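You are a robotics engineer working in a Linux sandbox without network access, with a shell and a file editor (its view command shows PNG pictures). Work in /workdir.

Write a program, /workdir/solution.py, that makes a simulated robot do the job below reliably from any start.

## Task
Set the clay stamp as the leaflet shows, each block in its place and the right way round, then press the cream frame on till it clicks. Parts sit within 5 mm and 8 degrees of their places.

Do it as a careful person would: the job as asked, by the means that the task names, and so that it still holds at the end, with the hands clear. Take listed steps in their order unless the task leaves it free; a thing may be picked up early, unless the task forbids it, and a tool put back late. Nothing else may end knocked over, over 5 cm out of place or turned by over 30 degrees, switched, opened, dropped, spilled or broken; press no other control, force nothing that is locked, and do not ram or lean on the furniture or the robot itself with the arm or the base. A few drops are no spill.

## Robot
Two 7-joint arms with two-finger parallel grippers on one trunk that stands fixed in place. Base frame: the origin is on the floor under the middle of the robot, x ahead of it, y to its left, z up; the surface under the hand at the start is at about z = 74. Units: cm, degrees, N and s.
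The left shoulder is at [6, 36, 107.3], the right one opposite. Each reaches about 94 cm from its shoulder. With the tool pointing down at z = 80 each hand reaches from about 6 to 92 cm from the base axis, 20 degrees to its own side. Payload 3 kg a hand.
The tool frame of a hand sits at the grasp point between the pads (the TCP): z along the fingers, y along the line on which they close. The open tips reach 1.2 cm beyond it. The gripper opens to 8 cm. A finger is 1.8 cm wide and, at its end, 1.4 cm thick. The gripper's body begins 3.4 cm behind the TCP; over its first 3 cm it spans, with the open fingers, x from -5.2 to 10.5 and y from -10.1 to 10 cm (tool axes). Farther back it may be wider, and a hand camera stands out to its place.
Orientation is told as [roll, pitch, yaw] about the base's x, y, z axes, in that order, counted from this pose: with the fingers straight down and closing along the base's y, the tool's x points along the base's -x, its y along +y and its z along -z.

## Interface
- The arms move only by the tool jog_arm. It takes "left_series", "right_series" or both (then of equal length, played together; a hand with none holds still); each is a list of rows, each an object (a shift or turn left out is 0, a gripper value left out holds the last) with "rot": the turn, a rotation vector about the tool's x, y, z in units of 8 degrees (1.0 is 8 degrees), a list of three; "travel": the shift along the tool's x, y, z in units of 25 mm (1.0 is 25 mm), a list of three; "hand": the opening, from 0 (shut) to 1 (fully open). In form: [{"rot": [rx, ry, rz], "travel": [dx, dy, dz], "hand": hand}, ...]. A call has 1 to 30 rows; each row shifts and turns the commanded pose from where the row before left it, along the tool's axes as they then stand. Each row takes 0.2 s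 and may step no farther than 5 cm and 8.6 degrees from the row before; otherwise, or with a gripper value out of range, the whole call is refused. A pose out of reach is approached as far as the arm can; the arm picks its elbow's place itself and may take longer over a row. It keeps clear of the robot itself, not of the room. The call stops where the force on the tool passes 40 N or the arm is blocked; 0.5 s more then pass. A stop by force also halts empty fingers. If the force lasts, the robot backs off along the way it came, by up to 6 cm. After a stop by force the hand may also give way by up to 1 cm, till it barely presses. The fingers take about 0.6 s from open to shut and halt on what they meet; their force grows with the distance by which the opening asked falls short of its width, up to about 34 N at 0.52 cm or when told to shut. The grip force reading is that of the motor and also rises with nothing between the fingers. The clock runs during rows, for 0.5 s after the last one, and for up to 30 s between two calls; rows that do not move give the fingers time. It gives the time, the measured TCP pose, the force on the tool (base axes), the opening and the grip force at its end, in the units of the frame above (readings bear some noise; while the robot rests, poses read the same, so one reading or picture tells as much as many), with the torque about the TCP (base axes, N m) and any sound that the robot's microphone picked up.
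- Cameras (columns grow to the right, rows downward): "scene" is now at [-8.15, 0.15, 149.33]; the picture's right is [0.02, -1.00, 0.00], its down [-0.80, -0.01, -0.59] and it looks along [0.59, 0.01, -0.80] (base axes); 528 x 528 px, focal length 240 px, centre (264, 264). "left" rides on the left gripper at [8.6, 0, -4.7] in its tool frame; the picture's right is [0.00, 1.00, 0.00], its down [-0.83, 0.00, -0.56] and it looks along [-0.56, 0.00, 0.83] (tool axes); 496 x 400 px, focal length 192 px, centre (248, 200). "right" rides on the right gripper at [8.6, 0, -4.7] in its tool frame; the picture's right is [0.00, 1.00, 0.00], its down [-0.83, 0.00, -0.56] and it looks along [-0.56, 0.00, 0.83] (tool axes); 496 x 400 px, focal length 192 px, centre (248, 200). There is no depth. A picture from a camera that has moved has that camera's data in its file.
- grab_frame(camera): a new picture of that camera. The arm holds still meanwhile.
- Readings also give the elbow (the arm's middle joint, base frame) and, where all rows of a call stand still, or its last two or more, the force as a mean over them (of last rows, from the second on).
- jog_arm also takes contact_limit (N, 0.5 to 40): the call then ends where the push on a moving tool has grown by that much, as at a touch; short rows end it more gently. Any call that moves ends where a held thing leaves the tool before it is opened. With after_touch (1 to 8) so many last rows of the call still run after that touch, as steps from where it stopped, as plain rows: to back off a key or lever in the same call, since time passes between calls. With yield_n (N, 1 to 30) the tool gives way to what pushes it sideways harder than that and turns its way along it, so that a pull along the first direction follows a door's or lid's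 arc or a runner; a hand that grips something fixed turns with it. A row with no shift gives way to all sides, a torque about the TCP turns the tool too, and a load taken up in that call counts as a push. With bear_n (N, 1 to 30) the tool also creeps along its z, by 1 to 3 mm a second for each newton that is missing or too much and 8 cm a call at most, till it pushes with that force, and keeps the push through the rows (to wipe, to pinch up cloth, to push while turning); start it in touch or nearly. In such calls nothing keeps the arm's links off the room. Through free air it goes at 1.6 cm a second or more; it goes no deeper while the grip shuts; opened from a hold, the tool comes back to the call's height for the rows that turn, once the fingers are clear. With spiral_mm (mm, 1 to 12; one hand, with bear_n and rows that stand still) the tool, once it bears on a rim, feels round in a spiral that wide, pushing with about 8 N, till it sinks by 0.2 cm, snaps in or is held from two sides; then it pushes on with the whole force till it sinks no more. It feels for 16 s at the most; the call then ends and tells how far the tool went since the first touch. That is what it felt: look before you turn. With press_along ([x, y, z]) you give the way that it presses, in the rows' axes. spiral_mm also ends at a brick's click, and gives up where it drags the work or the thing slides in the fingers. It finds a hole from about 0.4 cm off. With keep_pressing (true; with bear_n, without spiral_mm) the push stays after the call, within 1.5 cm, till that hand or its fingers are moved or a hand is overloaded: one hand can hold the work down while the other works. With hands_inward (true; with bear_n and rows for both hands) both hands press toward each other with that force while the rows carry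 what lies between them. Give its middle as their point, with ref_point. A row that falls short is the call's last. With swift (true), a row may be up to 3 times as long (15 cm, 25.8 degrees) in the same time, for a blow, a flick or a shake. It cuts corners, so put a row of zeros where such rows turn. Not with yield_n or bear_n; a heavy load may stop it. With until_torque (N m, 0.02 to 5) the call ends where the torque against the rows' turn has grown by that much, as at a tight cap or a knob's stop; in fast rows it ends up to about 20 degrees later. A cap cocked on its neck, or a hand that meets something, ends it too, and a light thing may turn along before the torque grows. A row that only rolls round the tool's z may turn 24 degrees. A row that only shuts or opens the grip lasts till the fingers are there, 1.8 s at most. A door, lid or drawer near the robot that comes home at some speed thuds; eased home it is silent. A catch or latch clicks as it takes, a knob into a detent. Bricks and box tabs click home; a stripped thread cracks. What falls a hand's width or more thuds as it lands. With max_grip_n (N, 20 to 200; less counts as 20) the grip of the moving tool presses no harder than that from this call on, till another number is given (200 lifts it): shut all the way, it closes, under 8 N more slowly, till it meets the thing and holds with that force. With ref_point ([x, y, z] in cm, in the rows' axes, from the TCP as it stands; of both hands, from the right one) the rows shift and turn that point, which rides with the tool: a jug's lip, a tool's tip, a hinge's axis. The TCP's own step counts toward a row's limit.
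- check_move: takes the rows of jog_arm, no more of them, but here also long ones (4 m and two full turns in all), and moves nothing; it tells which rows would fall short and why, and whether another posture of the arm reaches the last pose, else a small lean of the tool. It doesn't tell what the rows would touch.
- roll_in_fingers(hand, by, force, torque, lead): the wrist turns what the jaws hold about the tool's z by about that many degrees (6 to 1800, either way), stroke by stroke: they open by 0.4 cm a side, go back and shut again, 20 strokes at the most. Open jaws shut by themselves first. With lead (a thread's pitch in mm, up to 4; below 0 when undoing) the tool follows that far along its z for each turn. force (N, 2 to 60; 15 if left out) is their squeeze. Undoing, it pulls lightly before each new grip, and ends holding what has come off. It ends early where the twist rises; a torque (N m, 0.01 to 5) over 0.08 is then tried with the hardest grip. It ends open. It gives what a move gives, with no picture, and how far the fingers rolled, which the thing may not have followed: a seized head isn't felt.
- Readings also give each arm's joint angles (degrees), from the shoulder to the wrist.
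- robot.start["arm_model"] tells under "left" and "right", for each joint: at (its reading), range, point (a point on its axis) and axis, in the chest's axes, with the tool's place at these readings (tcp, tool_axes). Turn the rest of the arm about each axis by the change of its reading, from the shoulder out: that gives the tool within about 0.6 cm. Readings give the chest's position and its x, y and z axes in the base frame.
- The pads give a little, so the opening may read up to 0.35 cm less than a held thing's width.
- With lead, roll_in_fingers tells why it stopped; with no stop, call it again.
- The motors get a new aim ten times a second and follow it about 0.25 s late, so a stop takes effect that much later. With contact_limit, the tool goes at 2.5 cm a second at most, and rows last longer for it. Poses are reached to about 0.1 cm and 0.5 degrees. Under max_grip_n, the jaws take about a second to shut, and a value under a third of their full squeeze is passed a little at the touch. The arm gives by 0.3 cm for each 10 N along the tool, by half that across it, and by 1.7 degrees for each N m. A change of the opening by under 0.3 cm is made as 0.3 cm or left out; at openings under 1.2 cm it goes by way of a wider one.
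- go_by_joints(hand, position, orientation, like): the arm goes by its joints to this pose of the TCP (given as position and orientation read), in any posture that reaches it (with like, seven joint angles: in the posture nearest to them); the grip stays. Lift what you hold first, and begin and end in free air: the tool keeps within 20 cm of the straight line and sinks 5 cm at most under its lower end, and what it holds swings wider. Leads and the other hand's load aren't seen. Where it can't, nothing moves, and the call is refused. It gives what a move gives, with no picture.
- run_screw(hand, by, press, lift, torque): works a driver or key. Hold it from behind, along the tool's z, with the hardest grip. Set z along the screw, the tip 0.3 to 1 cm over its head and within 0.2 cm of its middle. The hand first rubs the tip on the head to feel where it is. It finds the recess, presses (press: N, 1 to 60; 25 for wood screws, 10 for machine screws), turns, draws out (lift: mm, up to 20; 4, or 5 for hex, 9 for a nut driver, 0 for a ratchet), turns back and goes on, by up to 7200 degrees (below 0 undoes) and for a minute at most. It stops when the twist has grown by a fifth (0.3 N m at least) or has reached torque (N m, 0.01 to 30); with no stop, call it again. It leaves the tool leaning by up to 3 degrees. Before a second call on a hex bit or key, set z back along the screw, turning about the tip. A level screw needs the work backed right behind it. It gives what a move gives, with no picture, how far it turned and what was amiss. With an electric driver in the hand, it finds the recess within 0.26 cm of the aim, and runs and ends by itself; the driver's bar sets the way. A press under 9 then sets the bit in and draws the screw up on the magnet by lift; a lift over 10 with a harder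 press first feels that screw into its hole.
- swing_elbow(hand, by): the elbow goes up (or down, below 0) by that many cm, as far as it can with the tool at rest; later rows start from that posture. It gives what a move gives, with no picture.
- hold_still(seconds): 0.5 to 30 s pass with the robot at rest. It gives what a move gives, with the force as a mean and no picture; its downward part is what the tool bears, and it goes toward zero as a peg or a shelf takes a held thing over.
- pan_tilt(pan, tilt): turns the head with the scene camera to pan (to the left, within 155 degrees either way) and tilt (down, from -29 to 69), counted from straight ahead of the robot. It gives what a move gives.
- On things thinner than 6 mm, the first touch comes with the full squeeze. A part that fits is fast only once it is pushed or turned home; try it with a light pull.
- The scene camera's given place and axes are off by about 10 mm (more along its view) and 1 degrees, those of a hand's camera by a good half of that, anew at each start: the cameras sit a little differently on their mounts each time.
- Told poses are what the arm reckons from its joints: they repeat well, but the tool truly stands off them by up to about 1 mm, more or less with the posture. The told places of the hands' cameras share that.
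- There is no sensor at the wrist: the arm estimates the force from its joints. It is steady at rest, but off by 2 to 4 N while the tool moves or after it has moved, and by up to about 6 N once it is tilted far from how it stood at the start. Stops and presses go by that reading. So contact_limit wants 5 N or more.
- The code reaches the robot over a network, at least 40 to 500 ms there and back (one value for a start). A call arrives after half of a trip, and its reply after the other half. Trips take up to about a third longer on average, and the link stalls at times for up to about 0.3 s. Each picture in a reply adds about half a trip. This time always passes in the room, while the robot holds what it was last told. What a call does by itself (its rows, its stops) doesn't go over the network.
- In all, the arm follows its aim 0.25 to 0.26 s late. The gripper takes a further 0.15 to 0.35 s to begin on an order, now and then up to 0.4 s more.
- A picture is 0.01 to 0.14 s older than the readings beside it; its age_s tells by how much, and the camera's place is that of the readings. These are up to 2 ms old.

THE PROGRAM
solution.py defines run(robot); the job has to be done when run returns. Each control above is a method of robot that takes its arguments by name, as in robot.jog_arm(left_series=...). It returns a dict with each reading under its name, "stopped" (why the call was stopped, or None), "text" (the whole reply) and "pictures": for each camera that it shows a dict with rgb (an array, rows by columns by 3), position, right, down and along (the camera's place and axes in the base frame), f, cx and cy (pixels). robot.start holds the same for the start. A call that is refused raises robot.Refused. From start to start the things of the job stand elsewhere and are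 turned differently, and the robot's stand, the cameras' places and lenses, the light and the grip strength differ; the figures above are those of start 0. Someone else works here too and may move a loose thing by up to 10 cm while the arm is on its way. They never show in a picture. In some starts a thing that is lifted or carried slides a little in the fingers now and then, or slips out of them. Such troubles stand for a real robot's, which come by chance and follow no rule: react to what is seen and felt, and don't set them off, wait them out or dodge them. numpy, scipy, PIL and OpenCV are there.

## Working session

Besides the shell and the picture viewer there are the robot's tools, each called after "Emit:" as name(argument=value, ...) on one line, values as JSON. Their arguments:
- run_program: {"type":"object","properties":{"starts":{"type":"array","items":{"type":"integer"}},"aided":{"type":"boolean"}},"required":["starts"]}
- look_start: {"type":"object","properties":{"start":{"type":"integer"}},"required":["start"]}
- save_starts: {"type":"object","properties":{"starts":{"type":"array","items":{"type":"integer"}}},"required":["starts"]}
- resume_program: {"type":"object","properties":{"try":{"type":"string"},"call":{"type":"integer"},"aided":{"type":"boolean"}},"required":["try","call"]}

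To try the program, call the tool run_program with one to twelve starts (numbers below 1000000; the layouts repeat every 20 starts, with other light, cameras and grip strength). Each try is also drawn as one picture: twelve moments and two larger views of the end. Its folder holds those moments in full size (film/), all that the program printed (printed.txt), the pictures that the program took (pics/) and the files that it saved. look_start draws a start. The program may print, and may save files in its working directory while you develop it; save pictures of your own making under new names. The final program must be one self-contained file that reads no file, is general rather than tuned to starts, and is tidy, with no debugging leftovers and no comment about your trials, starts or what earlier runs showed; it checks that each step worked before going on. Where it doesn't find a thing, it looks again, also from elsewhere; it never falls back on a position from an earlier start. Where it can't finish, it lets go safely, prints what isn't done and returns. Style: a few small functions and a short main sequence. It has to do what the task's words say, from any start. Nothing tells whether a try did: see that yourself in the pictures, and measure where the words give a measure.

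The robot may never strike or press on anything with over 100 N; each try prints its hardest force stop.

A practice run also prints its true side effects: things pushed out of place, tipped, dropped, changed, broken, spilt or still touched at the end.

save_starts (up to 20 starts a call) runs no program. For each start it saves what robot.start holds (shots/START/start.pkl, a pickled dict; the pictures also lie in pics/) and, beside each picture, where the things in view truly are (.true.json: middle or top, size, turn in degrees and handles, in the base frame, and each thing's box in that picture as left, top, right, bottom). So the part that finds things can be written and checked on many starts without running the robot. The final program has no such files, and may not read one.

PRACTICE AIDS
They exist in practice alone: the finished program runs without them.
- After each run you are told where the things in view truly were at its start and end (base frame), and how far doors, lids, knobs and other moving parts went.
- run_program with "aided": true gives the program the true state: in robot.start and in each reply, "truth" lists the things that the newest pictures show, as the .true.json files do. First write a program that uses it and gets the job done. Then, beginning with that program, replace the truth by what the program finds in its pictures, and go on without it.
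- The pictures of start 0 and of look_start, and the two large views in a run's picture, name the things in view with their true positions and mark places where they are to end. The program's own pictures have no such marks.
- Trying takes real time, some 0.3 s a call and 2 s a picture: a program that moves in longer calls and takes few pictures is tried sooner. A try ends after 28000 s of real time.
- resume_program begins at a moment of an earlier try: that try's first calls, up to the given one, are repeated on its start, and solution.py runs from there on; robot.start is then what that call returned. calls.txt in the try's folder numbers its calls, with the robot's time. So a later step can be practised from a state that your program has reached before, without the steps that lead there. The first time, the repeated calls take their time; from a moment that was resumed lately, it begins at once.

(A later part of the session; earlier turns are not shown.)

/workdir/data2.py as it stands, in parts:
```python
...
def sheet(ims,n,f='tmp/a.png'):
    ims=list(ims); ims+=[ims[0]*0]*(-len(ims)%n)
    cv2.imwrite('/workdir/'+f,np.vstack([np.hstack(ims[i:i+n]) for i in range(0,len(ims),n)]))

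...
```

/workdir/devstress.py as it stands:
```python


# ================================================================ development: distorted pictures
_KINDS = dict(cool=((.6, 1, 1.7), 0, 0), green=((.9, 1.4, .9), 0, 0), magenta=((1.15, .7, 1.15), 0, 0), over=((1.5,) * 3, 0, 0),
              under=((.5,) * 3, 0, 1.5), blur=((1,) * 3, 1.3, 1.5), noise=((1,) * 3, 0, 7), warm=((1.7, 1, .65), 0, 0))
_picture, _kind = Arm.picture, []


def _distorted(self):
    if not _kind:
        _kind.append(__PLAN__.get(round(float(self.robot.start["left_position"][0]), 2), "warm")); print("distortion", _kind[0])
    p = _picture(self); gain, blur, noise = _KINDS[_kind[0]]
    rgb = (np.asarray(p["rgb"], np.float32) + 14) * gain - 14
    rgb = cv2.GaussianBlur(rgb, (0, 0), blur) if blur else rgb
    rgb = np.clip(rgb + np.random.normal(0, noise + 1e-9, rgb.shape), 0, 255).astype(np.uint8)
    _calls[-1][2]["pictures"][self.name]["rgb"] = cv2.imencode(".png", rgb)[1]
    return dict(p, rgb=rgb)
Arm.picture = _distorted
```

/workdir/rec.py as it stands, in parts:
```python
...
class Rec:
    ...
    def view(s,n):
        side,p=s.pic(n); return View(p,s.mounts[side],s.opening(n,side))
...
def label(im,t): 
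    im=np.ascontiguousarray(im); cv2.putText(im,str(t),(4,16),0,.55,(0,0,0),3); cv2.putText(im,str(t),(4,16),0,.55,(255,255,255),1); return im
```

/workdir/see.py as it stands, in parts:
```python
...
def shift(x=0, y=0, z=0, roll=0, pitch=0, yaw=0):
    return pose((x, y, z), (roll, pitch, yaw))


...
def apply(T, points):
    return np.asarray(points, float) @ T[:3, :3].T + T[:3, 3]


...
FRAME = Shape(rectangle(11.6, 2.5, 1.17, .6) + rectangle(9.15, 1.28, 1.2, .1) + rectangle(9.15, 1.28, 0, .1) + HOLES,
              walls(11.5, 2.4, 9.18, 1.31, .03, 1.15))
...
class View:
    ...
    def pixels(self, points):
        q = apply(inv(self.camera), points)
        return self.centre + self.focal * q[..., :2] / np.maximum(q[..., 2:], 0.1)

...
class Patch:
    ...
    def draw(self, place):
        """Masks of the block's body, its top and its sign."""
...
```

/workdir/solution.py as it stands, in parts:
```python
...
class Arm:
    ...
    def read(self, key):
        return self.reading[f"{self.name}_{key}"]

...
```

```bash
cd /workdir && grep -nE "TROUBLE|frame|AWK|leaflet" runs/042_start1103/log.txt | cut -c1-170 | head -40; echo; grep -nE "TROUBLE|frame|AWK" runs/042_start1105/log.txt | cut -c1-170 | head -30
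```

```text
13:[18] leaflet [ 88.21  -6.77  74.     0.     0.   -98.06] 1.00
14:[18] frame [77.59 -0.93 73.98 -3.47 -1.52 91.51]
310:[196] plan frame left [  4.     0.     1.65   0.     0.   180.  ] direct
316:[201] sight frame [77.98 -1.27 73.81 -1.42 -1.01 89.55] 0.35
317:[201] TROUBLE the frame is not where it was
329:[220] leaflet [ 88.14  -6.69  74.     0.     0.   -98.25] 1.00
330:[220] frame [79.26 -3.43 75.3  57.5   1.92 88.17]
358:[224] AWKWARD no hand can take the frame
359:[224] TROUBLE no hand can take the frame
371:[243] leaflet [ 88.14  -6.72  74.     0.     0.   -98.26] 1.00
372:[243] frame [79.38 -3.39 75.11 54.38 -0.42 89.74]
400:[247] AWKWARD no hand can take the frame
401:[247] TROUBLE no hand can take the frame
415:[268] leaflet [ 88.16  -6.71  74.     0.     0.   -98.17] 1.00
416:[268] frame [ 76.58  -4.4   74.17   3.    -0.36 100.89]
444:[272] plan frame right [  1.5    0.     1.35   0.     0.   180.  ] direct
447:[274] sight frame [75.98 -3.4  74.26  4.17 -0.01 97.77] 0.18
448:[274] TROUBLE the frame is not where it was
463:[296] leaflet [ 88.14  -6.72  74.     0.     0.   -98.21] 1.00
464:[296] frame [ 77.62  -3.31  74.74 -15.44  -0.02  89.05]
492:[300] plan frame right [ -4.    -1.89   1.52   0.   -12.     0.  ] [66.   16.   74.    0.    0.   89.04]
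495:[302] sight frame [ 78.1   -3.1   74.9  -17.77  -0.48  89.  ] 0.59
496:[302] plan frame right [  4.     1.89   1.52   0.   -12.   180.  ] [ 66.    16.    74.     0.     0.   -91.16]
505:[310] plan frame left [  1.5    0.     1.35   0.     0.   180.  ] direct
509:[313] sight frame [ 65.9   15.95  74.04   0.87   0.27 -90.98] 0.68
510:[313] plan frame left [-1.5   0.    1.35  0.    0.    0.  ] direct
517:[319] held frame 0.65
518:[319] hold frame [ 0.03 -0.01 -0.01 -0.04 -0.04 -0.02] 1

14:[18] frame [71.97 -6.18 75.16 -1.93 -0.05 98.48]
300:[191] plan frame right [-1.5   0.    1.35  0.    0.    0.  ] direct
303:[193] sight frame [71.97 -6.24 75.26 -3.87 -0.03 98.37] 0.52
304:[193] plan frame right [-1.5   0.    1.35  0.    0.    0.  ] direct
311:[199] held frame 0.37
312:[199] TROUBLE the frame has shifted in the fingers
332:[225] frame [ 70.04 -32.14  73.86  -0.1   -0.13  98.28]
360:[229] plan frame right [-1.5   0.    1.35  0.    0.    0.  ] direct
363:[231] sight frame [ 70.07 -32.13  74.04  -2.32  -0.36  98.23] 0.54
364:[231] plan frame right [-4.    0.    1.35  0.    0.    0.  ] direct
367:[233] sight frame [ 70.06 -31.99  74.1   -4.24  -0.5   98.05] 0.56
368:[233] plan frame right [-1.5   0.    1.65  0.    0.    0.  ] direct
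371:[235] sight frame [ 70.02 -32.08  74.18  -3.45  -1.21  98.17] 0.55
372:[235] plan frame right [-1.5   0.    1.35  0.    0.    0.  ] direct
379:[241] held frame 0.40
380:[241] hold frame [ 0.03 -0.04 -0.17 -0.12 -1.25  0.09] 1
```

```bash
cd /workdir && cp see.py tmp/see_042.py && cp act.py tmp/act_042.py && cp job.py tmp/job_042.py && python build.py final && cp solution.py tmp/final_042.py && python build.py
```

```text
1150 lines final
1224 lines dev
```

Emit:
run_program(starts=[2008,2109,2210,2311,2412,2513,2614,2715,2816,2917,3018,3119])

```text
start 2008: the program ran to its end; ended at 381 s after 196 calls; force stops 0; side effects: none; picture: runs/043_start2008/film.png
truly, at the start (base frame, cm): steel stamp bed middle [57.3, -8.9, 75.6], turned 11.0 degrees; star block middle [73.8, 13.9, 75.6], turned -77.0 degrees; letter block middle [61.3, -29.4, 75.6], turned -162.0 degrees; letter block middle [65.5, 28.2, 75.6], turned -27.0 degrees; letter block middle [72.0, -28.5, 75.6], turned -64.0 degrees; letter block middle [75.8, 23.6, 75.6], turned 81.0 degrees; letter block middle [65.7, -24.2, 75.6], turned -122.0 degrees; letter block middle [56.9, 11.8, 75.6], turned -174.0 degrees; letter block middle [59.4, -23.9, 75.6], turned -175.0 degrees; letter block middle [70.6, 35.6, 75.6], turned 163.0 degrees; star block middle [60.7, -18.7, 75.6], turned 72.0 degrees; keeper frame middle [81.3, -2.6, 75.8], turned -94.0 degrees; frame rest middle [81.3, -2.6, 74.6], turned -94.0 degrees
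truly, at the end (base frame, cm): steel stamp bed middle [57.3, -8.9, 75.6], turned 11.0 degrees; star block middle [49.3, -10.5, 76.8], turned -169.0 degrees; letter block middle [63.5, -7.6, 76.8], turned 11.0 degrees; letter block middle [61.8, -8.0, 76.8], turned 11.0 degrees; letter block middle [60.1, -8.3, 76.8], turned 11.0 degrees; letter block middle [58.4, -8.7, 76.8], turned 11.0 degrees; letter block middle [56.3, -9.1, 76.8], turned 11.0 degrees; letter block middle [54.5, -9.5, 76.8], turned -169.0 degrees; letter block middle [52.7, -9.8, 76.8], turned 11.0 degrees; letter block middle [51.0, -10.2, 76.8], turned -169.0 degrees; star block middle [65.3, -7.3, 76.8], turned 11.0 degrees; keeper frame middle [57.3, -8.9, 76.7], turned -169.0 degrees

start 2109: the program ran to its end; ended at 365 s after 198 calls; force stops 0; side effects: none; picture: runs/043_start2109/film.png
truly, at the start (base frame, cm): steel stamp bed middle [59.0, 0.8, 75.6], turned 105.0 degrees; star block middle [67.2, 18.6, 75.6], turned -177.0 degrees; letter block middle [47.2, -28.0, 75.6], turned 97.0 degrees; letter block middle [53.2, 25.8, 75.6], turned -37.0 degrees; letter block middle [70.5, -28.1, 75.6], turned -116.0 degrees; letter block middle [55.9, 35.8, 75.6], turned -69.0 degrees; letter block middle [47.9, -5.6, 75.6], turned 42.0 degrees; letter block middle [58.5, 19.4, 75.6], turned -178.0 degrees; letter block middle [67.9, -17.6, 75.6], turned 45.0 degrees; letter block middle [72.5, 42.4, 75.6], turned 17.0 degrees; star block middle [59.8, -22.5, 75.6], turned 162.0 degrees; keeper frame middle [71.9, -0.1, 75.8], turned -92.0 degrees; frame rest middle [71.9, -0.1, 74.6], turned -92.0 degrees
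truly, at the end (base frame, cm): steel stamp bed middle [59.0, 0.8, 75.6], turned 105.0 degrees; star block middle [57.0, 8.7, 76.8], turned 105.0 degrees; letter block middle [57.4, 7.0, 76.8], turned 105.0 degrees; letter block middle [57.9, 5.3, 76.8], turned 104.0 degrees; letter block middle [58.3, 3.6, 76.8], turned 104.0 degrees; letter block middle [58.8, 1.8, 76.8], turned 105.0 degrees; letter block middle [59.3, -0.1, 76.8], turned 105.0 degrees; letter block middle [59.8, -1.9, 76.8], turned 104.0 degrees; letter block middle [60.2, -3.6, 76.8], turned 104.0 degrees; letter block middle [60.7, -5.3, 76.8], turned -75.0 degrees; star block middle [61.1, -7.0, 76.8], turned -75.0 degrees; keeper frame middle [59.0, 0.8, 76.7], turned -75.0 degrees

start 2210: the program ran to its end; ended at 413 s after 209 calls; force stops 0; side effects: none; picture: runs/043_start2210/film.png
truly, at the start (base frame, cm): steel stamp bed middle [68.8, -6.6, 75.6], turned 101.0 degrees; star block middle [78.0, 10.3, 75.6], turned 123.0 degrees; letter block middle [55.9, -32.6, 75.6], turned 124.0 degrees; letter block middle [62.8, 21.3, 75.6], turned 119.0 degrees; letter block middle [75.1, -24.5, 75.6], turned -112.0 degrees; letter block middle [76.4, 20.5, 75.6], turned -64.0 degrees; letter block middle [60.0, -20.6, 75.6], turned -82.0 degrees; letter block middle [60.1, 2.0, 75.6], turned -105.0 degrees; letter block middle [81.8, -22.2, 75.6], turned -138.0 degrees; letter block middle [51.9, 21.6, 75.6], turned -45.0 degrees; star block middle [76.1, -33.5, 75.6], turned -54.0 degrees; keeper frame middle [80.4, -5.9, 75.8], turned 84.0 degrees; frame rest middle [83.0, -6.0, 74.6], turned -90.0 degrees
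truly, at the end (base frame, cm): steel stamp bed middle [68.8, -6.6, 75.6], turned 101.0 degrees; star block middle [67.2, 1.4, 76.8], turned 100.0 degrees; letter block middle [67.6, -0.3, 76.8], turned 101.0 degrees; letter block middle [67.9, -2.0, 76.8], turned 101.0 degrees; letter block middle [68.2, -3.8, 76.8], turned 101.0 degrees; letter block middle [68.5, -5.5, 76.8], turned 101.0 degrees; letter block middle [68.9, -7.5, 76.8], turned 100.0 degrees; letter block middle [69.3, -9.4, 76.8], turned -80.0 degrees; letter block middle [69.6, -11.1, 76.8], turned 101.0 degrees; letter block middle [69.9, -12.9, 76.8], turned -79.0 degrees; star block middle [70.2, -14.6, 76.8], turned 101.0 degrees; keeper frame middle [68.8, -6.6, 76.7], turned 100.0 degrees

start 2311: the program ran to its end; ended at 541 s after 265 calls; force stops 0; side effects: none; picture: runs/043_start2311/film.png
truly, at the start (base frame, cm): steel stamp bed middle [38.4, -11.9, 75.6], turned -114.0 degrees; star block middle [68.4, 12.6, 75.6], turned 4.0 degrees; letter block middle [67.6, -42.2, 75.6], turned 174.0 degrees; letter block middle [49.2, 20.3, 75.6], turned -164.0 degrees; letter block middle [54.4, -39.9, 75.6], turned -7.0 degrees; letter block middle [65.2, 18.3, 75.6], turned 6.0 degrees; letter block middle [55.8, -30.5, 75.6], turned 112.0 degrees; letter block middle [52.2, 14.8, 75.6], turned -56.0 degrees; letter block middle [53.5, -21.0, 75.6], turned -155.0 degrees; letter block middle [58.8, 32.9, 75.6], turned -6.0 degrees; star block middle [49.7, -26.6, 75.6], turned -112.0 degrees; keeper frame middle [62.9, -9.3, 75.3], turned 104.0 degrees; frame rest middle [59.2, -9.4, 74.6], turned -68.0 degrees; small clay petal middle [62.8,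 57.8, 77.5], turned -90.0 degrees; clay candle seat middle [69.7, 55.2, 76.1], turned -90.0 degrees; bud vase middle [94.5, 29.0, 80.0], turned -90.0 degrees
truly, at the end (base frame, cm): steel stamp bed middle [38.3, -11.9, 75.6], turned -114.0 degrees; star block middle [35.0, -19.3, 76.8], turned -114.0 degrees; letter block middle [35.7, -17.7, 76.8], turned -114.0 degrees; letter block middle [36.5, -16.1, 76.8], turned -114.0 degrees; letter block middle [37.2, -14.5, 76.8], turned -114.0 degrees; letter block middle [37.9, -12.9, 76.8], turned -114.0 degrees; letter block middle [38.8, -11.0, 76.8], turned -114.0 degrees; letter block middle [39.5, -9.3, 76.8], turned -114.0 degrees; letter block middle [40.3, -7.7, 76.8], turned -114.0 degrees; letter block middle [41.0, -6.1, 76.8], turned -114.0 degrees; star block middle [41.7, -4.5, 76.8], turned -114.0 degrees; keeper frame middle [38.3, -11.9, 76.7], turned 66.0 degrees; small clay petal middle [62.8, 57.8, 77.5], turned -90.0 degrees; small clay petal middle [62.8, 66.0, 77.5], turned -90.0 degrees; clay candle seat middle [69.7, 55.2, 76.1], turned -90.0 degrees; small petal drying board middle [66.4, 65.2, 75.0], turned -90.0 degrees
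Looking afresh: stopped in row 7 (right hand): the held thing left the tool; the commanded pose is now the measured one
Looking afresh: the fingers missed the frame

start 2412: the program ran to its end; ended at 335 s after 191 calls; force stops 0; side effects: none; picture: runs/043_start2412/film.png
truly, at the start (base frame, cm): steel stamp bed middle [61.4, -10.2, 75.6], turned 12.0 degrees; star block middle [81.4, 12.8, 75.6], turned -80.0 degrees; letter block middle [58.3, -37.2, 75.6], turned -127.0 degrees; letter block middle [55.3, 9.5, 75.6], turned 49.0 degrees; letter block middle [71.8, -25.1, 75.6], turned 63.0 degrees; letter block middle [74.8, 11.9, 75.6], turned -65.0 degrees; letter block middle [65.8, -20.2, 75.6], turned -76.0 degrees; letter block middle [69.1, 3.7, 75.6], turned -21.0 degrees; letter block middle [72.8, -30.9, 75.6], turned -44.0 degrees; letter block middle [66.9, 18.8, 75.6], turned -41.0 degrees; star block middle [64.3, -35.8, 75.6], turned -140.0 degrees; keeper frame middle [82.6, -6.7, 75.8], turned -91.0 degrees; frame rest middle [82.6, -6.7, 74.6], turned -91.0 degrees
truly, at the end (base frame, cm): steel stamp bed middle [61.4, -10.2, 75.6], turned 12.0 degrees; star block middle [53.5, -11.9, 76.8], turned -168.0 degrees; letter block middle [67.7, -8.9, 76.8], turned 12.0 degrees; letter block middle [65.9, -9.3, 76.8], turned 12.0 degrees; letter block middle [64.2, -9.6, 76.8], turned 12.0 degrees; letter block middle [62.5, -10.0, 76.8], turned 12.0 degrees; letter block middle [60.4, -10.5, 76.8], turned 12.0 degrees; letter block middle [58.6, -10.8, 76.8], turned 12.0 degrees; letter block middle [56.9, -11.2, 76.8], turned 12.0 degrees; letter block middle [55.2, -11.6, 76.8], turned 12.0 degrees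; star block middle [69.4, -8.5, 76.8], turned -168.0 degrees; keeper frame middle [61.4, -10.2, 76.7], turned 12.0 degrees

start 2513: the program ran to its end; ended at 379 s after 207 calls; force stops 1, the hardest at 40 N; side effects: none; picture: runs/043_start2513/film.png
truly, at the start (base frame, cm): steel stamp bed middle [51.5, 1.7, 75.6], turned 101.0 degrees; star block middle [64.4, 18.0, 75.6], turned -28.0 degrees; letter block middle [45.8, -34.9, 75.6], turned -23.0 degrees; letter block middle [43.4, 14.2, 75.6], turned 8.0 degrees; letter block middle [63.2, -30.7, 75.6], turned 40.0 degrees; letter block middle [60.3, 31.5, 75.6], turned -97.0 degrees; letter block middle [42.4, -7.8, 75.6], turned -55.0 degrees; letter block middle [61.1, 25.1, 75.6], turned 151.0 degrees; letter block middle [53.8, -28.9, 75.6], turned 15.0 degrees; letter block middle [43.9, 35.3, 75.6], turned -140.0 degrees; star block middle [48.1, -28.2, 75.6], turned -90.0 degrees; keeper frame middle [66.5, 1.7, 75.8], turned -111.0 degrees; stamp leaflet middle [89.6, -11.7, 87.3], turned -80.0 degrees; frame rest middle [66.5, 1.7, 74.6], turned -111.0 degrees; small clay petal middle [62.8, 67.8, 77.5], turned -90.0 degrees
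truly, at the end (base frame, cm): steel stamp bed middle [51.5, 1.7, 75.6], turned 101.0 degrees; star block middle [50.0, 9.7, 76.8], turned -79.0 degrees; letter block middle [50.4, 7.9, 76.8], turned 101.0 degrees; letter block middle [50.7, 6.2, 76.8], turned 101.0 degrees; letter block middle [51.0, 4.5, 76.8], turned 101.0 degrees; letter block middle [51.4, 2.7, 76.8], turned 101.0 degrees; letter block middle [51.7, 0.9, 76.8], turned 101.0 degrees; letter block middle [52.1, -1.1, 76.8], turned 101.0 degrees; letter block middle [52.5, -2.8, 76.8], turned 101.0 degrees; letter block middle [52.8, -4.6, 76.8], turned 101.0 degrees; star block middle [53.1, -6.3, 76.8], turned -79.0 degrees; keeper frame middle [51.5, 1.7, 76.7], turned -79.0 degrees; spacer tube middle [51.5, -80.8, 81.5], turned -90.0 degrees

start 2614: the program ran to its end; ended at 333 s after 184 calls; force stops 1, the hardest at 40 N; side effects: none; picture: runs/043_start2614/film.png
truly, at the start (base frame, cm): steel stamp bed middle [50.7, -4.7, 75.6], turned 128.0 degrees; star block middle [56.4, 16.7, 75.6], turned 159.0 degrees; letter block middle [64.5, -42.5, 75.6], turned -129.0 degrees; letter block middle [60.0, 10.7, 75.6], turned -3.0 degrees; letter block middle [61.2, -32.8, 75.6], turned -171.0 degrees; letter block middle [60.5, 23.9, 75.6], turned 68.0 degrees; letter block middle [51.4, -24.0, 75.6], turned 4.0 degrees; letter block middle [46.7, 10.4, 75.6], turned -35.0 degrees; letter block middle [69.4, -24.2, 75.6], turned -157.0 degrees; letter block middle [48.4, 33.5, 75.6], turned 50.0 degrees; star block middle [60.9, -27.6, 75.6], turned -120.0 degrees; keeper frame middle [68.9, -2.9, 75.8], turned -102.0 degrees; frame rest middle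 [68.9, -2.9, 74.6], turned -102.0 degrees; stamp leaflet middle [88.0, -9.8, 87.3], turned -92.0 degrees
truly, at the end (base frame, cm): steel stamp bed middle [50.8, -4.7, 75.6], turned 128.0 degrees; star block middle [45.7, 1.6, 76.8], turned 129.0 degrees; letter block middle [46.9, 0.3, 76.8], turned 129.0 degrees; letter block middle [48.0, -1.1, 76.8], turned 129.0 degrees; letter block middle [49.1, -2.5, 76.8], turned 129.0 degrees; letter block middle [50.1, -3.9, 76.8], turned 129.0 degrees; letter block middle [51.3, -5.3, 76.8], turned 128.0 degrees; letter block middle [52.5, -6.9, 76.8], turned -52.0 degrees; letter block middle [53.7, -8.3, 76.8], turned 128.0 degrees; letter block middle [54.8, -9.7, 76.8], turned -52.0 degrees; star block middle [55.9, -11.0, 76.8], turned -51.0 degrees; keeper frame middle [50.8, -4.7, 76.7], turned -52.0 degrees; small clay petal middle [62.8, 62.8, 77.5], turned -90.0 degrees

start 2715: the program ran to its end; ended at 417 s after 216 calls; force stops 0; side effects: none; picture: runs/043_start2715/film.png
truly, at the start (base frame, cm): steel stamp bed middle [45.5, 0.6, 75.6], turned 15.0 degrees; star block middle [68.4, 22.3, 75.6], turned -61.0 degrees; letter block middle [54.7, -18.4, 75.6], turned 107.0 degrees; letter block middle [72.1, 11.9, 75.6], turned -15.0 degrees; letter block middle [66.5, -31.9, 75.6], turned -96.0 degrees; letter block middle [75.8, 22.2, 75.6], turned -2.0 degrees; letter block middle [60.6, -8.4, 75.6], turned -129.0 degrees; letter block middle [61.9, 15.7, 75.6], turned 27.0 degrees; letter block middle [60.8, -22.7, 75.6], turned -7.0 degrees; letter block middle [49.6, 27.1, 75.6], turned 32.0 degrees; star block middle [61.0, -27.6, 75.6], turned -132.0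 degrees; keeper frame middle [70.3, -3.1, 75.8], turned 101.0 degrees; frame rest middle [73.0, -1.0, 74.6], turned -90.0 degrees; small clay petal middle [67.8, 67.8, 77.5], turned -90.0 degrees; clay candle seat middle [74.7, 65.2, 76.1], turned -90.0 degrees
truly, at the end (base frame, cm): steel stamp bed middle [45.5, 0.6, 75.6], turned 15.0 degrees; star block middle [53.4, 2.7, 76.8], turned -165.0 degrees; letter block middle [51.6, 2.2, 76.8], turned 15.0 degrees; letter block middle [49.9, 1.8, 76.8], turned 15.0 degrees; letter block middle [48.2, 1.3, 76.8], turned 15.0 degrees; letter block middle [46.5, 0.9, 76.8], turned 15.0 degrees; letter block middle [44.7, 0.4, 76.8], turned 15.0 degrees; letter block middle [42.8, -0.1, 76.8], turned 15.0 degrees; letter block middle [41.1, -0.6, 76.8], turned 15.0 degrees; letter block middle [39.4, -1.0, 76.8], turned 15.0 degrees; star block middle [37.7, -1.5, 76.8], turned 15.0 degrees; keeper frame middle [45.5, 0.6, 76.7], turned -165.0 degrees
Looking afresh: stopped in row 5 (right hand): the held thing left the tool; the commanded pose is now the measured one

start 2816: the program ran to its end; ended at 421 s after 197 calls; force stops 0; side effects: none; picture: runs/043_start2816/film.png
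truly, at the start (base frame, cm): steel stamp bed middle [55.8, -4.8, 75.6], turned 161.0 degrees; star block middle [68.1, 15.5, 75.6], turned -154.0 degrees; letter block middle [42.1, -35.4, 75.6], turned 163.0 degrees; letter block middle [66.6, 5.4, 75.6], turned 60.0 degrees; letter block middle [81.1, -30.3, 75.6], turned 143.0 degrees; letter block middle [62.7, 19.7, 75.6], turned 65.0 degrees; letter block middle [59.2, -20.1, 75.6], turned -117.0 degrees; letter block middle [61.6, 9.4, 75.6], turned 23.0 degrees; letter block middle [75.4, -28.5, 75.6], turned 141.0 degrees; letter block middle [56.5, 24.2, 75.6], turned 21.0 degrees; star block middle [47.6, -22.3, 75.6], turned -78.0 degrees; keeper frame middle [73.0, -6.0, 75.8], turned -90.0 degrees; frame rest middle [73.0, -6.0, 74.6], turned -90.0 degrees; small clay petal middle [67.8, 62.8, 77.5], turned -90.0 degrees; clay candle seat middle [74.7, 60.2, 76.1], turned -90.0 degrees; stamp leaflet middle [89.9, 6.9, 87.3], turned -96.0 degrees
truly, at the end (base frame, cm): steel stamp bed middle [55.8, -4.8, 75.6], turned 161.0 degrees; star block middle [48.1, -2.2, 76.8], turned 162.0 degrees; letter block middle [49.8, -2.7, 76.8], turned 161.0 degrees; letter block middle [51.4, -3.3, 76.8], turned 161.0 degrees; letter block middle [53.1, -3.9, 76.8], turned 161.0 degrees; letter block middle [54.8, -4.4, 76.8], turned 161.0 degrees; letter block middle [56.7, -5.0, 76.8], turned 161.0 degrees; letter block middle [58.5, -5.7, 76.8], turned -19.0 degrees; letter block middle [60.2, -6.3, 76.8], turned 162.0 degrees; letter block middle [61.9, -6.8, 76.8], turned -18.0 degrees; star block middle [63.6, -7.4, 76.8], turned -19.0 degrees; keeper frame middle [55.8, -4.8, 76.7], turned 161.0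 degrees

start 2917: the program ran to its end; ended at 440 s after 222 calls; force stops 0; side effects: none; picture: runs/043_start2917/film.png
truly, at the start (base frame, cm): steel stamp bed middle [47.8, 7.8, 75.6], turned -60.0 degrees; star block middle [70.6, 19.7, 75.6], turned -79.0 degrees; letter block middle [41.8, -17.7, 75.6], turned 92.0 degrees; letter block middle [51.9, 29.1, 75.6], turned -39.0 degrees; letter block middle [72.8, -16.0, 75.6], turned -51.0 degrees; letter block middle [64.0, 34.1, 75.6], turned 104.0 degrees; letter block middle [55.5, -7.8, 75.6], turned -55.0 degrees; letter block middle [60.3, 24.3, 75.6], turned 159.0 degrees; letter block middle [55.3, -15.1, 75.6], turned 175.0 degrees; letter block middle [38.8, 32.1, 75.6], turned -60.0 degrees; star block middle [44.9, -21.7, 75.6], turned -173.0 degrees; keeper frame middle [64.9, 3.9, 75.6], turned -77.0 degrees; frame rest middle [67.9, 7.3, 74.6], turned -73.0 degrees; small clay petal middle [62.8, 72.8, 77.5], turned -90.0 degrees
truly, at the end (base frame, cm): steel stamp bed middle [47.8, 7.8, 75.6], turned -60.0 degrees; star block middle [51.8, 0.9, 76.8], turned -60.0 degrees; letter block middle [51.0, 2.4, 76.8], turned -60.0 degrees; letter block middle [50.1, 4.0, 76.8], turned -60.0 degrees; letter block middle [49.2, 5.5, 76.8], turned -60.0 degrees; letter block middle [48.3, 7.0, 76.8], turned -60.0 degrees; letter block middle [47.4, 8.5, 76.8], turned -60.0 degrees; letter block middle [46.4, 10.3, 76.8], turned 120.0 degrees; letter block middle [45.5, 11.8, 76.8], turned -60.0 degrees; letter block middle [44.6, 13.3, 76.8], turned -60.0 degrees; star block middle [43.7, 14.8, 76.8], turned -60.0 degrees; keeper frame middle [47.8, 7.8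, 76.7], turned -60.0 degrees; spacer tube middle [51.5, -75.8, 81.5], turned -90.0 degrees; small clay petal middle [62.8, 72.8, 77.5], turned -90.0 degrees; spacer tube middle [61.5, -75.8, 81.5], turned -90.0 degrees
Looking afresh: stopped in row 5 (right hand): the held thing left the tool; the commanded pose is now the measured one

start 3018: the program ran to its end; ended at 332 s after 185 calls; force stops 0; side effects: none; picture: runs/043_start3018/film.png
truly, at the start (base frame, cm): steel stamp bed middle [57.4, -16.5, 75.6], turned 174.0 degrees; star block middle [71.1, 13.5, 75.6], turned 6.0 degrees; letter block middle [52.2, -34.0, 75.6], turned -73.0 degrees; letter block middle [64.0, 12.5, 75.6], turned -135.0 degrees; letter block middle [76.6, -39.3, 75.6], turned -90.0 degrees; letter block middle [59.4, 7.2, 75.6], turned 118.0 degrees; letter block middle [62.5, -27.0, 75.6], turned -65.0 degrees; letter block middle [57.0, -0.6, 75.6], turned -76.0 degrees; letter block middle [67.7, -29.6, 75.6], turned -87.0 degrees; letter block middle [63.1, 25.2, 75.6], turned -127.0 degrees; star block middle [48.7, -28.4, 75.6], turned -20.0 degrees; keeper frame middle [76.5, -4.8, 75.8], turned -82.0 degrees; frame rest middle [76.5, -4.8, 74.6], turned -82.0 degrees
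truly, at the end (base frame, cm): steel stamp bed middle [57.4, -16.5, 75.6], turned 174.0 degrees; star block middle [49.5, -15.6, 76.8], turned -7.0 degrees; letter block middle [51.2, -15.8, 76.8], turned 173.0 degrees; letter block middle [53.0, -16.0, 76.8], turned 173.0 degrees; letter block middle [54.7, -16.2, 76.8], turned 173.0 degrees; letter block middle [56.5, -16.4, 76.8], turned 173.0 degrees; letter block middle [58.5, -16.6, 76.8], turned 173.0 degrees; letter block middle [60.2, -16.8, 76.8], turned -7.0 degrees; letter block middle [62.0, -17.0, 76.8], turned 173.0 degrees; letter block middle [63.7, -17.2, 76.8], turned 174.0 degrees; star block middle [65.5, -17.4, 76.8], turned -6.0 degrees; keeper frame middle [57.4, -16.5, 76.7], turned -6.0 degrees

start 3119: the program ran to its end; ended at 441 s after 258 calls; force stops 0; side effects: none; picture: runs/043_start3119/film.png
truly, at the start (base frame, cm): steel stamp bed middle [43.5, -5.0, 75.6], turned -175.0 degrees; star block middle [74.6, 12.9, 75.6], turned -86.0 degrees; letter block middle [55.9, -38.8, 75.6], turned -122.0 degrees; letter block middle [55.8, 18.5, 75.6], turned 115.0 degrees; letter block middle [61.2, -29.3, 75.6], turned -79.0 degrees; letter block middle [67.9, 26.6, 75.6], turned 88.0 degrees; letter block middle [50.8, -15.3, 75.6], turned -77.0 degrees; letter block middle [59.9, 4.2, 75.6], turned -74.0 degrees; letter block middle [67.6, -34.3, 75.6], turned 168.0 degrees; letter block middle [46.5, 11.6, 75.6], turned -157.0 degrees; star block middle [60.7, -19.7, 75.6], turned -114.0 degrees; keeper frame middle [70.2, -6.0, 75.8], turned 82.0 degrees; frame rest middle [68.0, -6.0, 74.6], turned -90.0 degrees; stamp leaflet middle [90.4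, -6.4, 87.3], turned -91.0 degrees
truly, at the end (base frame, cm): steel stamp bed middle [43.5, -5.0, 75.6], turned -175.0 degrees; star block middle [51.7, -4.3, 76.8], turned -175.0 degrees; letter block middle [39.1, -5.3, 76.8], turned -175.0 degrees; letter block middle [40.8, -5.2, 76.8], turned -175.0 degrees; letter block middle [42.6, -5.1, 76.8], turned -175.0 degrees; letter block middle [44.5, -4.9, 76.8], turned -175.0 degrees; letter block middle [46.4, -4.7, 76.8], turned 5.0 degrees; letter block middle [48.2, -4.6, 76.8], turned -175.0 degrees; letter block middle [49.9, -4.5, 76.8], turned -175.0 degrees; star block middle [35.5, -5.7, 76.8], turned 5.0 degrees; keeper frame middle [43.5, -5.0, 76.7], turned -175.0 degrees; small clay petal middle [62.8, 62.8, 77.5], turned -90.0 degrees
Looking afresh: stopped in row 4 (right hand): the held thing left the tool; the commanded pose is now the measured one
Looking afresh: stopped in row 12 (left hand): the held thing left the tool; the commanded pose is now the measured one
```

```bash
cd /workdir && for s in 2513 2614; do grep -nE -B2 -A3 "40 N|passed|force on" runs/043_start$s/log.txt | cut -c1-330 | head -12; echo; done; grep -E -A12 "plan frame" runs/043_start2311/log.txt | cut -c1-250 | head -20; grep -E "TROUBLE|AWK|rough" runs/043_*/log.txt | cut -c1-150
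```

```text
57-[33] refit bed [-0.21 -0.13  0.    0.    0.    1.24] 0.61
58-[34] move left [ 50.16   8.77  82.46   0.     0.28 -78.03] err [ 0.07  0.06  0.02 -0.2  -0.08  0.07] F [-1.0, 0.2, 0.4] 2.35 [15.4, 21.3, 14.9, 133.2, -12.7, 26.7, -37.4] None None
59:[35] move left [ 50.16   8.77  77.66   0.     0.28 -78.03] err [ 0.14  0.06 -0.57 -0.3  -0.08  0.07] F [0.2, 0.9, 1.5] 2.35 [17.4, 27.5, 12.1, 131.9, -16.0, 21.8, -35.0] stopped in row 16 (left hand): the force on the tool changed by as much as was asked; the commanded pose now lies on the row's line, as far along as the tool
60-[35] lowered 0 [ 0.13 -0.07  0.57 -0.3   0.08 -0.07]
61-[36] move left [ 50.05   8.75  78.86   0.     0.28 -78.03] err [0.   0.03 0.02 0.2  0.02 0.07] F [0.9, 1.4, 1.7] 2.35 [16.9, 26.6, 13.0, 132.0, -15.1, 23.0, -35.5] None None
62-[37] move left [ 50.05   8.75  77.66   0.     0.28 -78.03] err [-0.02  0.08  0.05  0.1   0.02  0.17] F [2.0, 1.2, 4.6] 2.35 [17.6, 28.5, 12.1, 131.4, -16.1, 21.7, -34.9] None None
63-[37] lowered 0.12 [-0.02  0.04 -0.05  0.1  -0.02 -0.17]
64:[38] move left [ 49.85   9.68  77.66   0.     0.28 -78.03] err [-0.3   0.1   0.02 -0.   -0.08  0.17] F [-0.1, -0.6, 2.7] 2.35 [17.0, 28.0, 12.1, 132.3, -16.2, 21.1, -35.4] stopped in row 9 (left hand): the force on the tool changed by as much as was asked; the commanded pose now lies on the row's line, as far along as the too
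65-[38] slid 9 [ 0.1   0.02  0.13  0.    0.08 -0.17]
66-[39] fingers 3.33 0.10 [-0.8, -0.4, 2.8] None None
67-[40] move left [ 50.01   9.41  83.84   0.     0.2  -78.2 ] err [ 0.07 -0.13  0.04  0.1   0.   -0.  ] F [2.2, -0.9, 0.7] 3.33 [13.6, 18.7, 16.4, 134.5, -11.3, 28.1, -38.9] None None
--

57-[33] move left [ 46.06   1.06  77.65   0.    -0.61 -50.91] err [-0.07  0.12 -0.07  0.2   0.41 -0.11] F [-1.4, 0.4, 0.5] 2.35 [29.9, 29.4, 9.6, 129.1, -12.0, 22.1, -1.4] None None
58-[33] lowered 0 [-0.06 -0.11  0.07  0.2  -0.41  0.11]
59:[34] move left [ 45.46   1.8   77.65   0.    -0.61 -50.91] err [-0.65  0.1  -0.08  0.1   0.31 -0.11] F [-0.7, -0.9, 0.1] 2.35 [29.8, 29.0, 9.6, 129.9, -12.1, 21.7, -1.4] stopped in row 6 (left hand): the force on the tool changed by as much as was asked; the commanded pose now lies on the row's line, as far along as the tool 
60-[34] slid 9 [-0.24 -0.1   0.24  0.1  -0.31  0.11]
61-[35] fingers 3.36 0.00 [0.1, 0.1, 0.6] None None
62-[36] move left [ 45.95   1.36  83.94  -0.1   -0.3  -50.8 ] err [-0.05  0.06  0.07  0.    0.   -0.  ] F [-1.3, 0.7, 0.3] 3.36 [27.4, 20.2, 12.7, 131.6, -8.7, 28.6, -3.9] None None
--
96-[58] refit bed [ 0.13 -0.07  0.    0.    0.   -0.19] 0.74
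97-[59] move right [ 48.55  -1.53  82.33   0.    -0.51 128.2 ] err [ 0.03  0.07 -0.04  0.    0.01  0.2 ] F [0.5, -0.9, 1.0] 2.35 [13.4, 26.3, 24.0, 127.0, -19.9, 30.2, -75.4] None None
98:[60] move right [ 48.55  -1.53  77.53   0.    -0.51 128.2 ] err [ 0.    0.09 -0.6   0.   -0.09  0.2 ] F [-1.2, -0.2, 2.1] 2.35 [17.3, 31.8, 19.4, 125.7, -22.4, 25.8, -73.7] stopped in row 16 (right hand): the force on the tool changed by as much as was asked; the commanded pose now lies on the row's line, as far along as the 
99-[60] lowered 0 [-0.    0.09  0.6   0.   -0.09 -0.2 ]
100-[61] move right [ 48.45  -1.6   78.73   0.    -0.51 128.2 ] err [ 0.02 -0.05 -0.    0.   -0.09  0.2 ] F [-0.4, -0.5, 1.7] 2.35 [16.9, 31.0, 19.9, 126.0, -21.9, 26.3, -74.0] None None

[217] plan frame right [-1.5   1.89  1.35  0.    0.    0.  ] [ 54.   -20.    74.     0.     0.   104.17]
[218] move right [ 40. -42. 100.  -0.   0.  -0.] err [ 0.11 -0.18 -0.08 -0.3   0.1   0.1 ] F [-1.1, 0.2, -0.4] 7.95 [-43.5, -36.8, 34.3, 159.3, 24.6, 55.2, -29.5] None None
[219] move right [ 40. -42. 100.  -0.   0.  -0.] err [ 0.11 -0.14 -0.06 -0.2   0.1  -0.1 ] F [-0.9, 0.0, -0.6] 7.95 [-43.4, -36.8, 34.3, 159.3, 24.5, 55.2, -29.5] None None
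[220] straighten [0.4, -31.6, -11.0, 160.3, -7.3, 50.9, -4.3] [-0.01  0.    0.01  0.   -0.1   0.1 ]
[221] move right [ 61.76 -11.19  82.87  17.27  -0.01 104.17] err [-0.11  0.07  0.   -0.23  0.08 -0.22] F [-3.0, -0.7, -0.1] 2.41 [23.7, 38.2, -0.3, 97.5, 3.3, 61.6, -83.0] None None
[222] look right tool-aim [-0.13 -0.02  0.01 -0.12  0.04 -0.08] tool-reading [-0.03 -0.09  0.01  0.11 -0.04  0.14]
[222] sight frame [ 62.84  -9.29  74.69  17.69   1.14 104.4 ] 0.71
[222] plan frame right [-1.5   1.89  1.35  0.    0.    0.  ] [ 54.   -20.    74.     0.     0.   104.04]
[223] move right [ 63.07 -10.66  80.58  17.69   1.14 104.4 ] err [ 0.05  0.08  0.04 -0.01 -0.29  0.12] F [-0.8, 0.7, -0.5] 2.41 [23.9, 43.0, -0.5, 92.9, 2.6, 61.8, -82.2] None None
[224] move right [ 61.86 -11.06  76.58  17.69   1.14 104.4 ] err [ 0.07  0.13  0.1   0.09 -0.29  0.12] F [-1.0, 0.4, -0.6] 2.41 [25.0, 45.5, -1.6, 95.6, 3.7, 56.5, -82.9] None None
[225] fingers 0.00 27.90 [-1.1, 0.4, -0.6] None None
[226] fingers 2.41 0.10 [-1.1, 0.4, -0.7] None None
[227] move right [ 61.86 -11.06  82.78  17.69   1.14 104.4 ] err [ 0.1   0.13  0.    0.09 -0.29  0.12] F [-2.1, 1.3, -1.0] 2.41 [24.7, 38.5, -1.3, 97.2, 3.1, 61.9, -82.4] None None
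[227] AWKWARD the fingers missed the frame
[227] TROUBLE the fingers missed the frame
[228] look right tool-aim [ 0.08  0.02  0.02  0.1  -0.23  0.16] tool-reading [-0.02 -0.11  0.02  0.01  0.06  0.04]
[229] move right [ 40. -42. 100.  -0.   0.  -0.] err [-0.05 -0.05 -0.09  0.2   0.1  -0.1 ] F [-1.4, 0.4, -0.4] 7.99 [1.6, -31.6, -12.1, 160.0, -8.4, 51.4, -3.6] None None
[230] move left [41.19 12.69 99.8   0.   13.77  0.  ] err [ 0.02  0.11 -0.02  0.02 -0.07 -0.1 ] F [0.2, 1.6, -0.6] 7.99 [7.4, -10.5, 22.9, 139.0, 12.1, 63.2, 23.0] None None
[232] move left [ 49.46  20.42 103.52   0.    26.71   0.  ] err [ 0.03 -0.06 -0.03 -0.06 -0.01 -0.09] F [-0.9, 1.7, -1.6] 7.99 [1.1, 3.1, 15.8, 117.8, 6.7, 84.9, 15.0] None None
[234] move left [ 65.76  21.82 102.    -0.     9.7   -0.  ] err [-0.05  0.   -0.05 -0.18  0.4  -0.1 ] F [-0.5, 0.0, -1.4] 7.99 [1.4, 20.2, 13.0, 97.6, -2.4, 72.6, 14.9] None None
runs/043_start2311/log.txt:[46] TROUBLE stopped in row 7 (right hand): the held thing left the tool; the commanded pose is now the measured one
runs/043_start2311/log.txt:[227] AWKWARD the fingers missed the frame
runs/043_start2311/log.txt:[227] TROUBLE the fingers missed the frame
runs/043_start2715/log.txt:[136] TROUBLE stopped in row 5 (right hand): the held thing left the tool; the commanded pose is now the measured one
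runs/043_start2917/log.txt:[48] TROUBLE stopped in row 5 (right hand): the held thing left the tool; the commanded pose is now the measured one
runs/043_start3119/log.txt:[28] TROUBLE stopped in row 4 (right hand): the held thing left the tool; the commanded pose is now the measured one
runs/043_start3119/log.txt:[149] TROUBLE stopped in row 12 (left hand): the held thing left the tool; the commanded pose is now the measured one
```

```bash
cd /workdir && for s in 2513 2614; do grep -E -B1 "\] press" runs/043_start$s/log.txt | cut -c1-330; done; grep -E "\] (frame|sight frame)" runs/043_start2311/log.txt; python - <<'E'
from rec import *
r=Rec('043_start2311')
P=shift(62.84,-9.29,74.69,17.69,1.14,104.4)
ims=[]
for n in (222,228):
    v=r.view(n); im=draw(v,[],k=1.5)[::-1,::-1].copy()
    for u,w in v.pixels(apply(P,FRAME.points))*1.5: cv2.circle(im,(int(u),int(w)),1,(0,255,0),-1)
    ims.append(label(im[::-1,::-1],n))
sheet(ims,2)
E
```

```text
[198] move left [ 51.29   3.11  75.09   0.6    0.   -78.3 ] err [ 0.05  0.02 -2.69 -0.2  -0.1   0.2 ] F [-0.3, 0.2, 3.6] 4.96 [24.1, 32.2, 10.6, 123.8, -14.8, 24.6, -32.0] stopped in row 16 (left hand): the force on the tool changed by as much as was asked; the commanded pose now lies on the row's line, as far along as the tool 
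[198] press False 77.78
--
[204] move left [ 51.54   1.45  76.5    0.     0.   -78.61] err [ 0.13  0.08 -2.07  0.1   0.    0.39] F [0.5, 0.7, 2.2] 3.06 [23.8, 32.6, 12.3, 121.1, -14.1, 27.7, -32.3] stopped in row 21 (left hand): the force on the tool passed its limit at 40 N (the readings are from after the stop); the commanded pose is now the measured on
[204] press True 78.57
[180] move right [ 51.72  -5.71  74.79  -0.5    0.4  128.8 ] err [ 0.03  0.05 -2.66 -0.2  -0.3   0.2 ] F [-3.5, -0.9, 4.4] 4.96 [17.6, 32.0, 14.1, 125.6, -18.7, 24.0, -81.9] stopped in row 14 (right hand): the force on the tool passed its limit at 40 N (the readings are from after the stop); the commanded pose is now the measure
[180] press True 77.45
[18] frame [ 62.74  -9.39  74.83  17.22  -0.1  104.2 ]
[65] frame [ 62.75  -9.39  74.82  17.27  -0.01 104.17]
[222] sight frame [ 62.84  -9.29  74.69  17.69   1.14 104.4 ] 0.71
[246] frame [ 72.23 -12.55  74.06  -1.04   0.05 110.97]
[252] sight frame [ 72.27 -12.49  73.97   0.9   -0.08 111.38] 0.67
```

View /workdir/tmp/a.png

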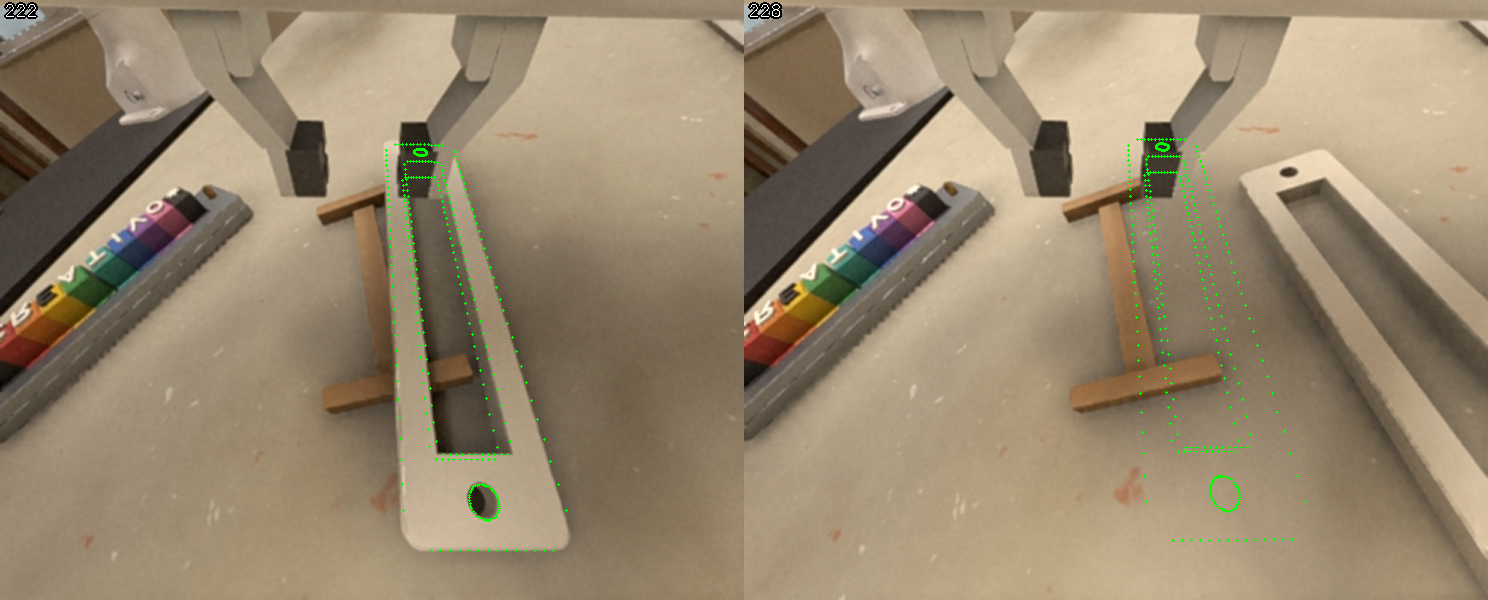

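```bash
cd /workdir && python build.py final && grep -nE "note\(|# dev|print\(|open\(|pickle|truth|start [0-9]" solution.py; awk 'length>120{print FILENAME": "FNR}' solution.py; python - <<'E'
import ast,collections,re
src=open('/workdir/solution.py').read(); t=ast.parse(src)
words=collections.Counter(re.findall(r'[A-Za-z_]\w*',src))
for n in ast.walk(t):
    if isinstance(n,(ast.FunctionDef,ast.ClassDef)) and words[n.name]<2 and not n.name.startswith('__'): print('unused',n.name)
    if isinstance(n,ast.Name) and isinstance(n.ctx,ast.Store) and words[n.id]<2: print('unused var',n.id,n.lineno)
for f in ast.walk(t):
    if isinstance(f,ast.FunctionDef):
        st={n.id for n in ast.walk(f) if isinstance(n,ast.Name) and isinstance(n.ctx,ast.Store)}|{a.arg for a in f.args.args}
        ld={n.id for n in ast.walk(f) if isinstance(n,ast.Name) and isinstance(n.ctx,ast.Load)}
        if st-ld-{'_','self'}: print(f.name,st-ld-{'_','self'})
print(max((f.end_lineno-f.lineno,f.name) for f in ast.walk(t) if isinstance(f,ast.FunctionDef)))
E
sed -n 1,24p solution.py; tail -42 solution.py
```

```text
1150 lines final
1143:            print("Looking afresh:", trouble)
1146:        print("Not done:", ", ".join([*missing, "the frame pressed on till it clicks"]))
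unused run
(20, 'plan')
"""Sets the clay stamp's blocks into the steel bed as the leaflet shows and presses the frame on.

The hand cameras find the bed, the frame and the leaflet by their edges, and the blocks by colour and outline.
Each block is taken by whichever hand can bring it to its place, checked in the fingers, lowered into the channel
and slid up to its neighbour. The row is read back before the frame goes on. Whenever a step fails, the hands
put down what they hold, the table is looked over afresh and the work goes on from what is seen.
"""
import contextlib
import functools
import itertools

import cv2
import numpy as np
from numpy.linalg import inv, norm
from scipy.optimize import least_squares, minimize, nnls
from scipy.signal import find_peaks
from scipy.spatial.transform import Rotation
from scipy.stats import siegelslopes

TABLE = 74.0


# ---------------------------------------------------------------- poses (4 x 4; cm and degrees)

        raise Trouble("the frame has not clicked")


def let_go(scene):
    """Raises the hands and puts down what they hold."""
    for arm in scene.arms:
        if arm.aim[2, 3] < TABLE + 8:
            arm.move(raised(arm.aim, TABLE + 8.5 - arm.aim[2, 3]), step=2)
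        if arm.load and arm.read("opening") > 0.5:
            solids = scene.solids(arm.load)
            set_down(scene, arm, min(free_spots(scene, arm.load), key=lambda T: arm.strain(T @ arm.grip) > 1
                                     or clearance(apply(T @ arm.grip, HAND), solids) < 0.5))
        arm.load = None


def set_stamp(scene):
    scene.survey()
    if not scene.frame_on_bed():
        set_row(scene)
        set_frame(scene)
    elif not scene.frame_seated():
        take(scene, scene.frame, list(frame_grips()), scene.bed @ SEAT)
        raise Trouble("the frame lay askew on the bed")
    press_home(scene)


def run(robot):
    scene = Scene(robot)
    for _ in range(ATTEMPTS):
        try:
            let_go(scene)
            set_stamp(scene)
            break
        except Exception as trouble:
            print("Looking afresh:", trouble)
    else:
        missing = [f"the {WORD[k]} block in place {k + 1}" for k in ORDER if k not in scene.filled]
        print("Not done:", ", ".join([*missing, "the frame pressed on till it clicks"]))
    with contextlib.suppress(Trouble, robot.Refused):
        let_go(scene)
        for arm in scene.arms:
            scene.park(arm)
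```

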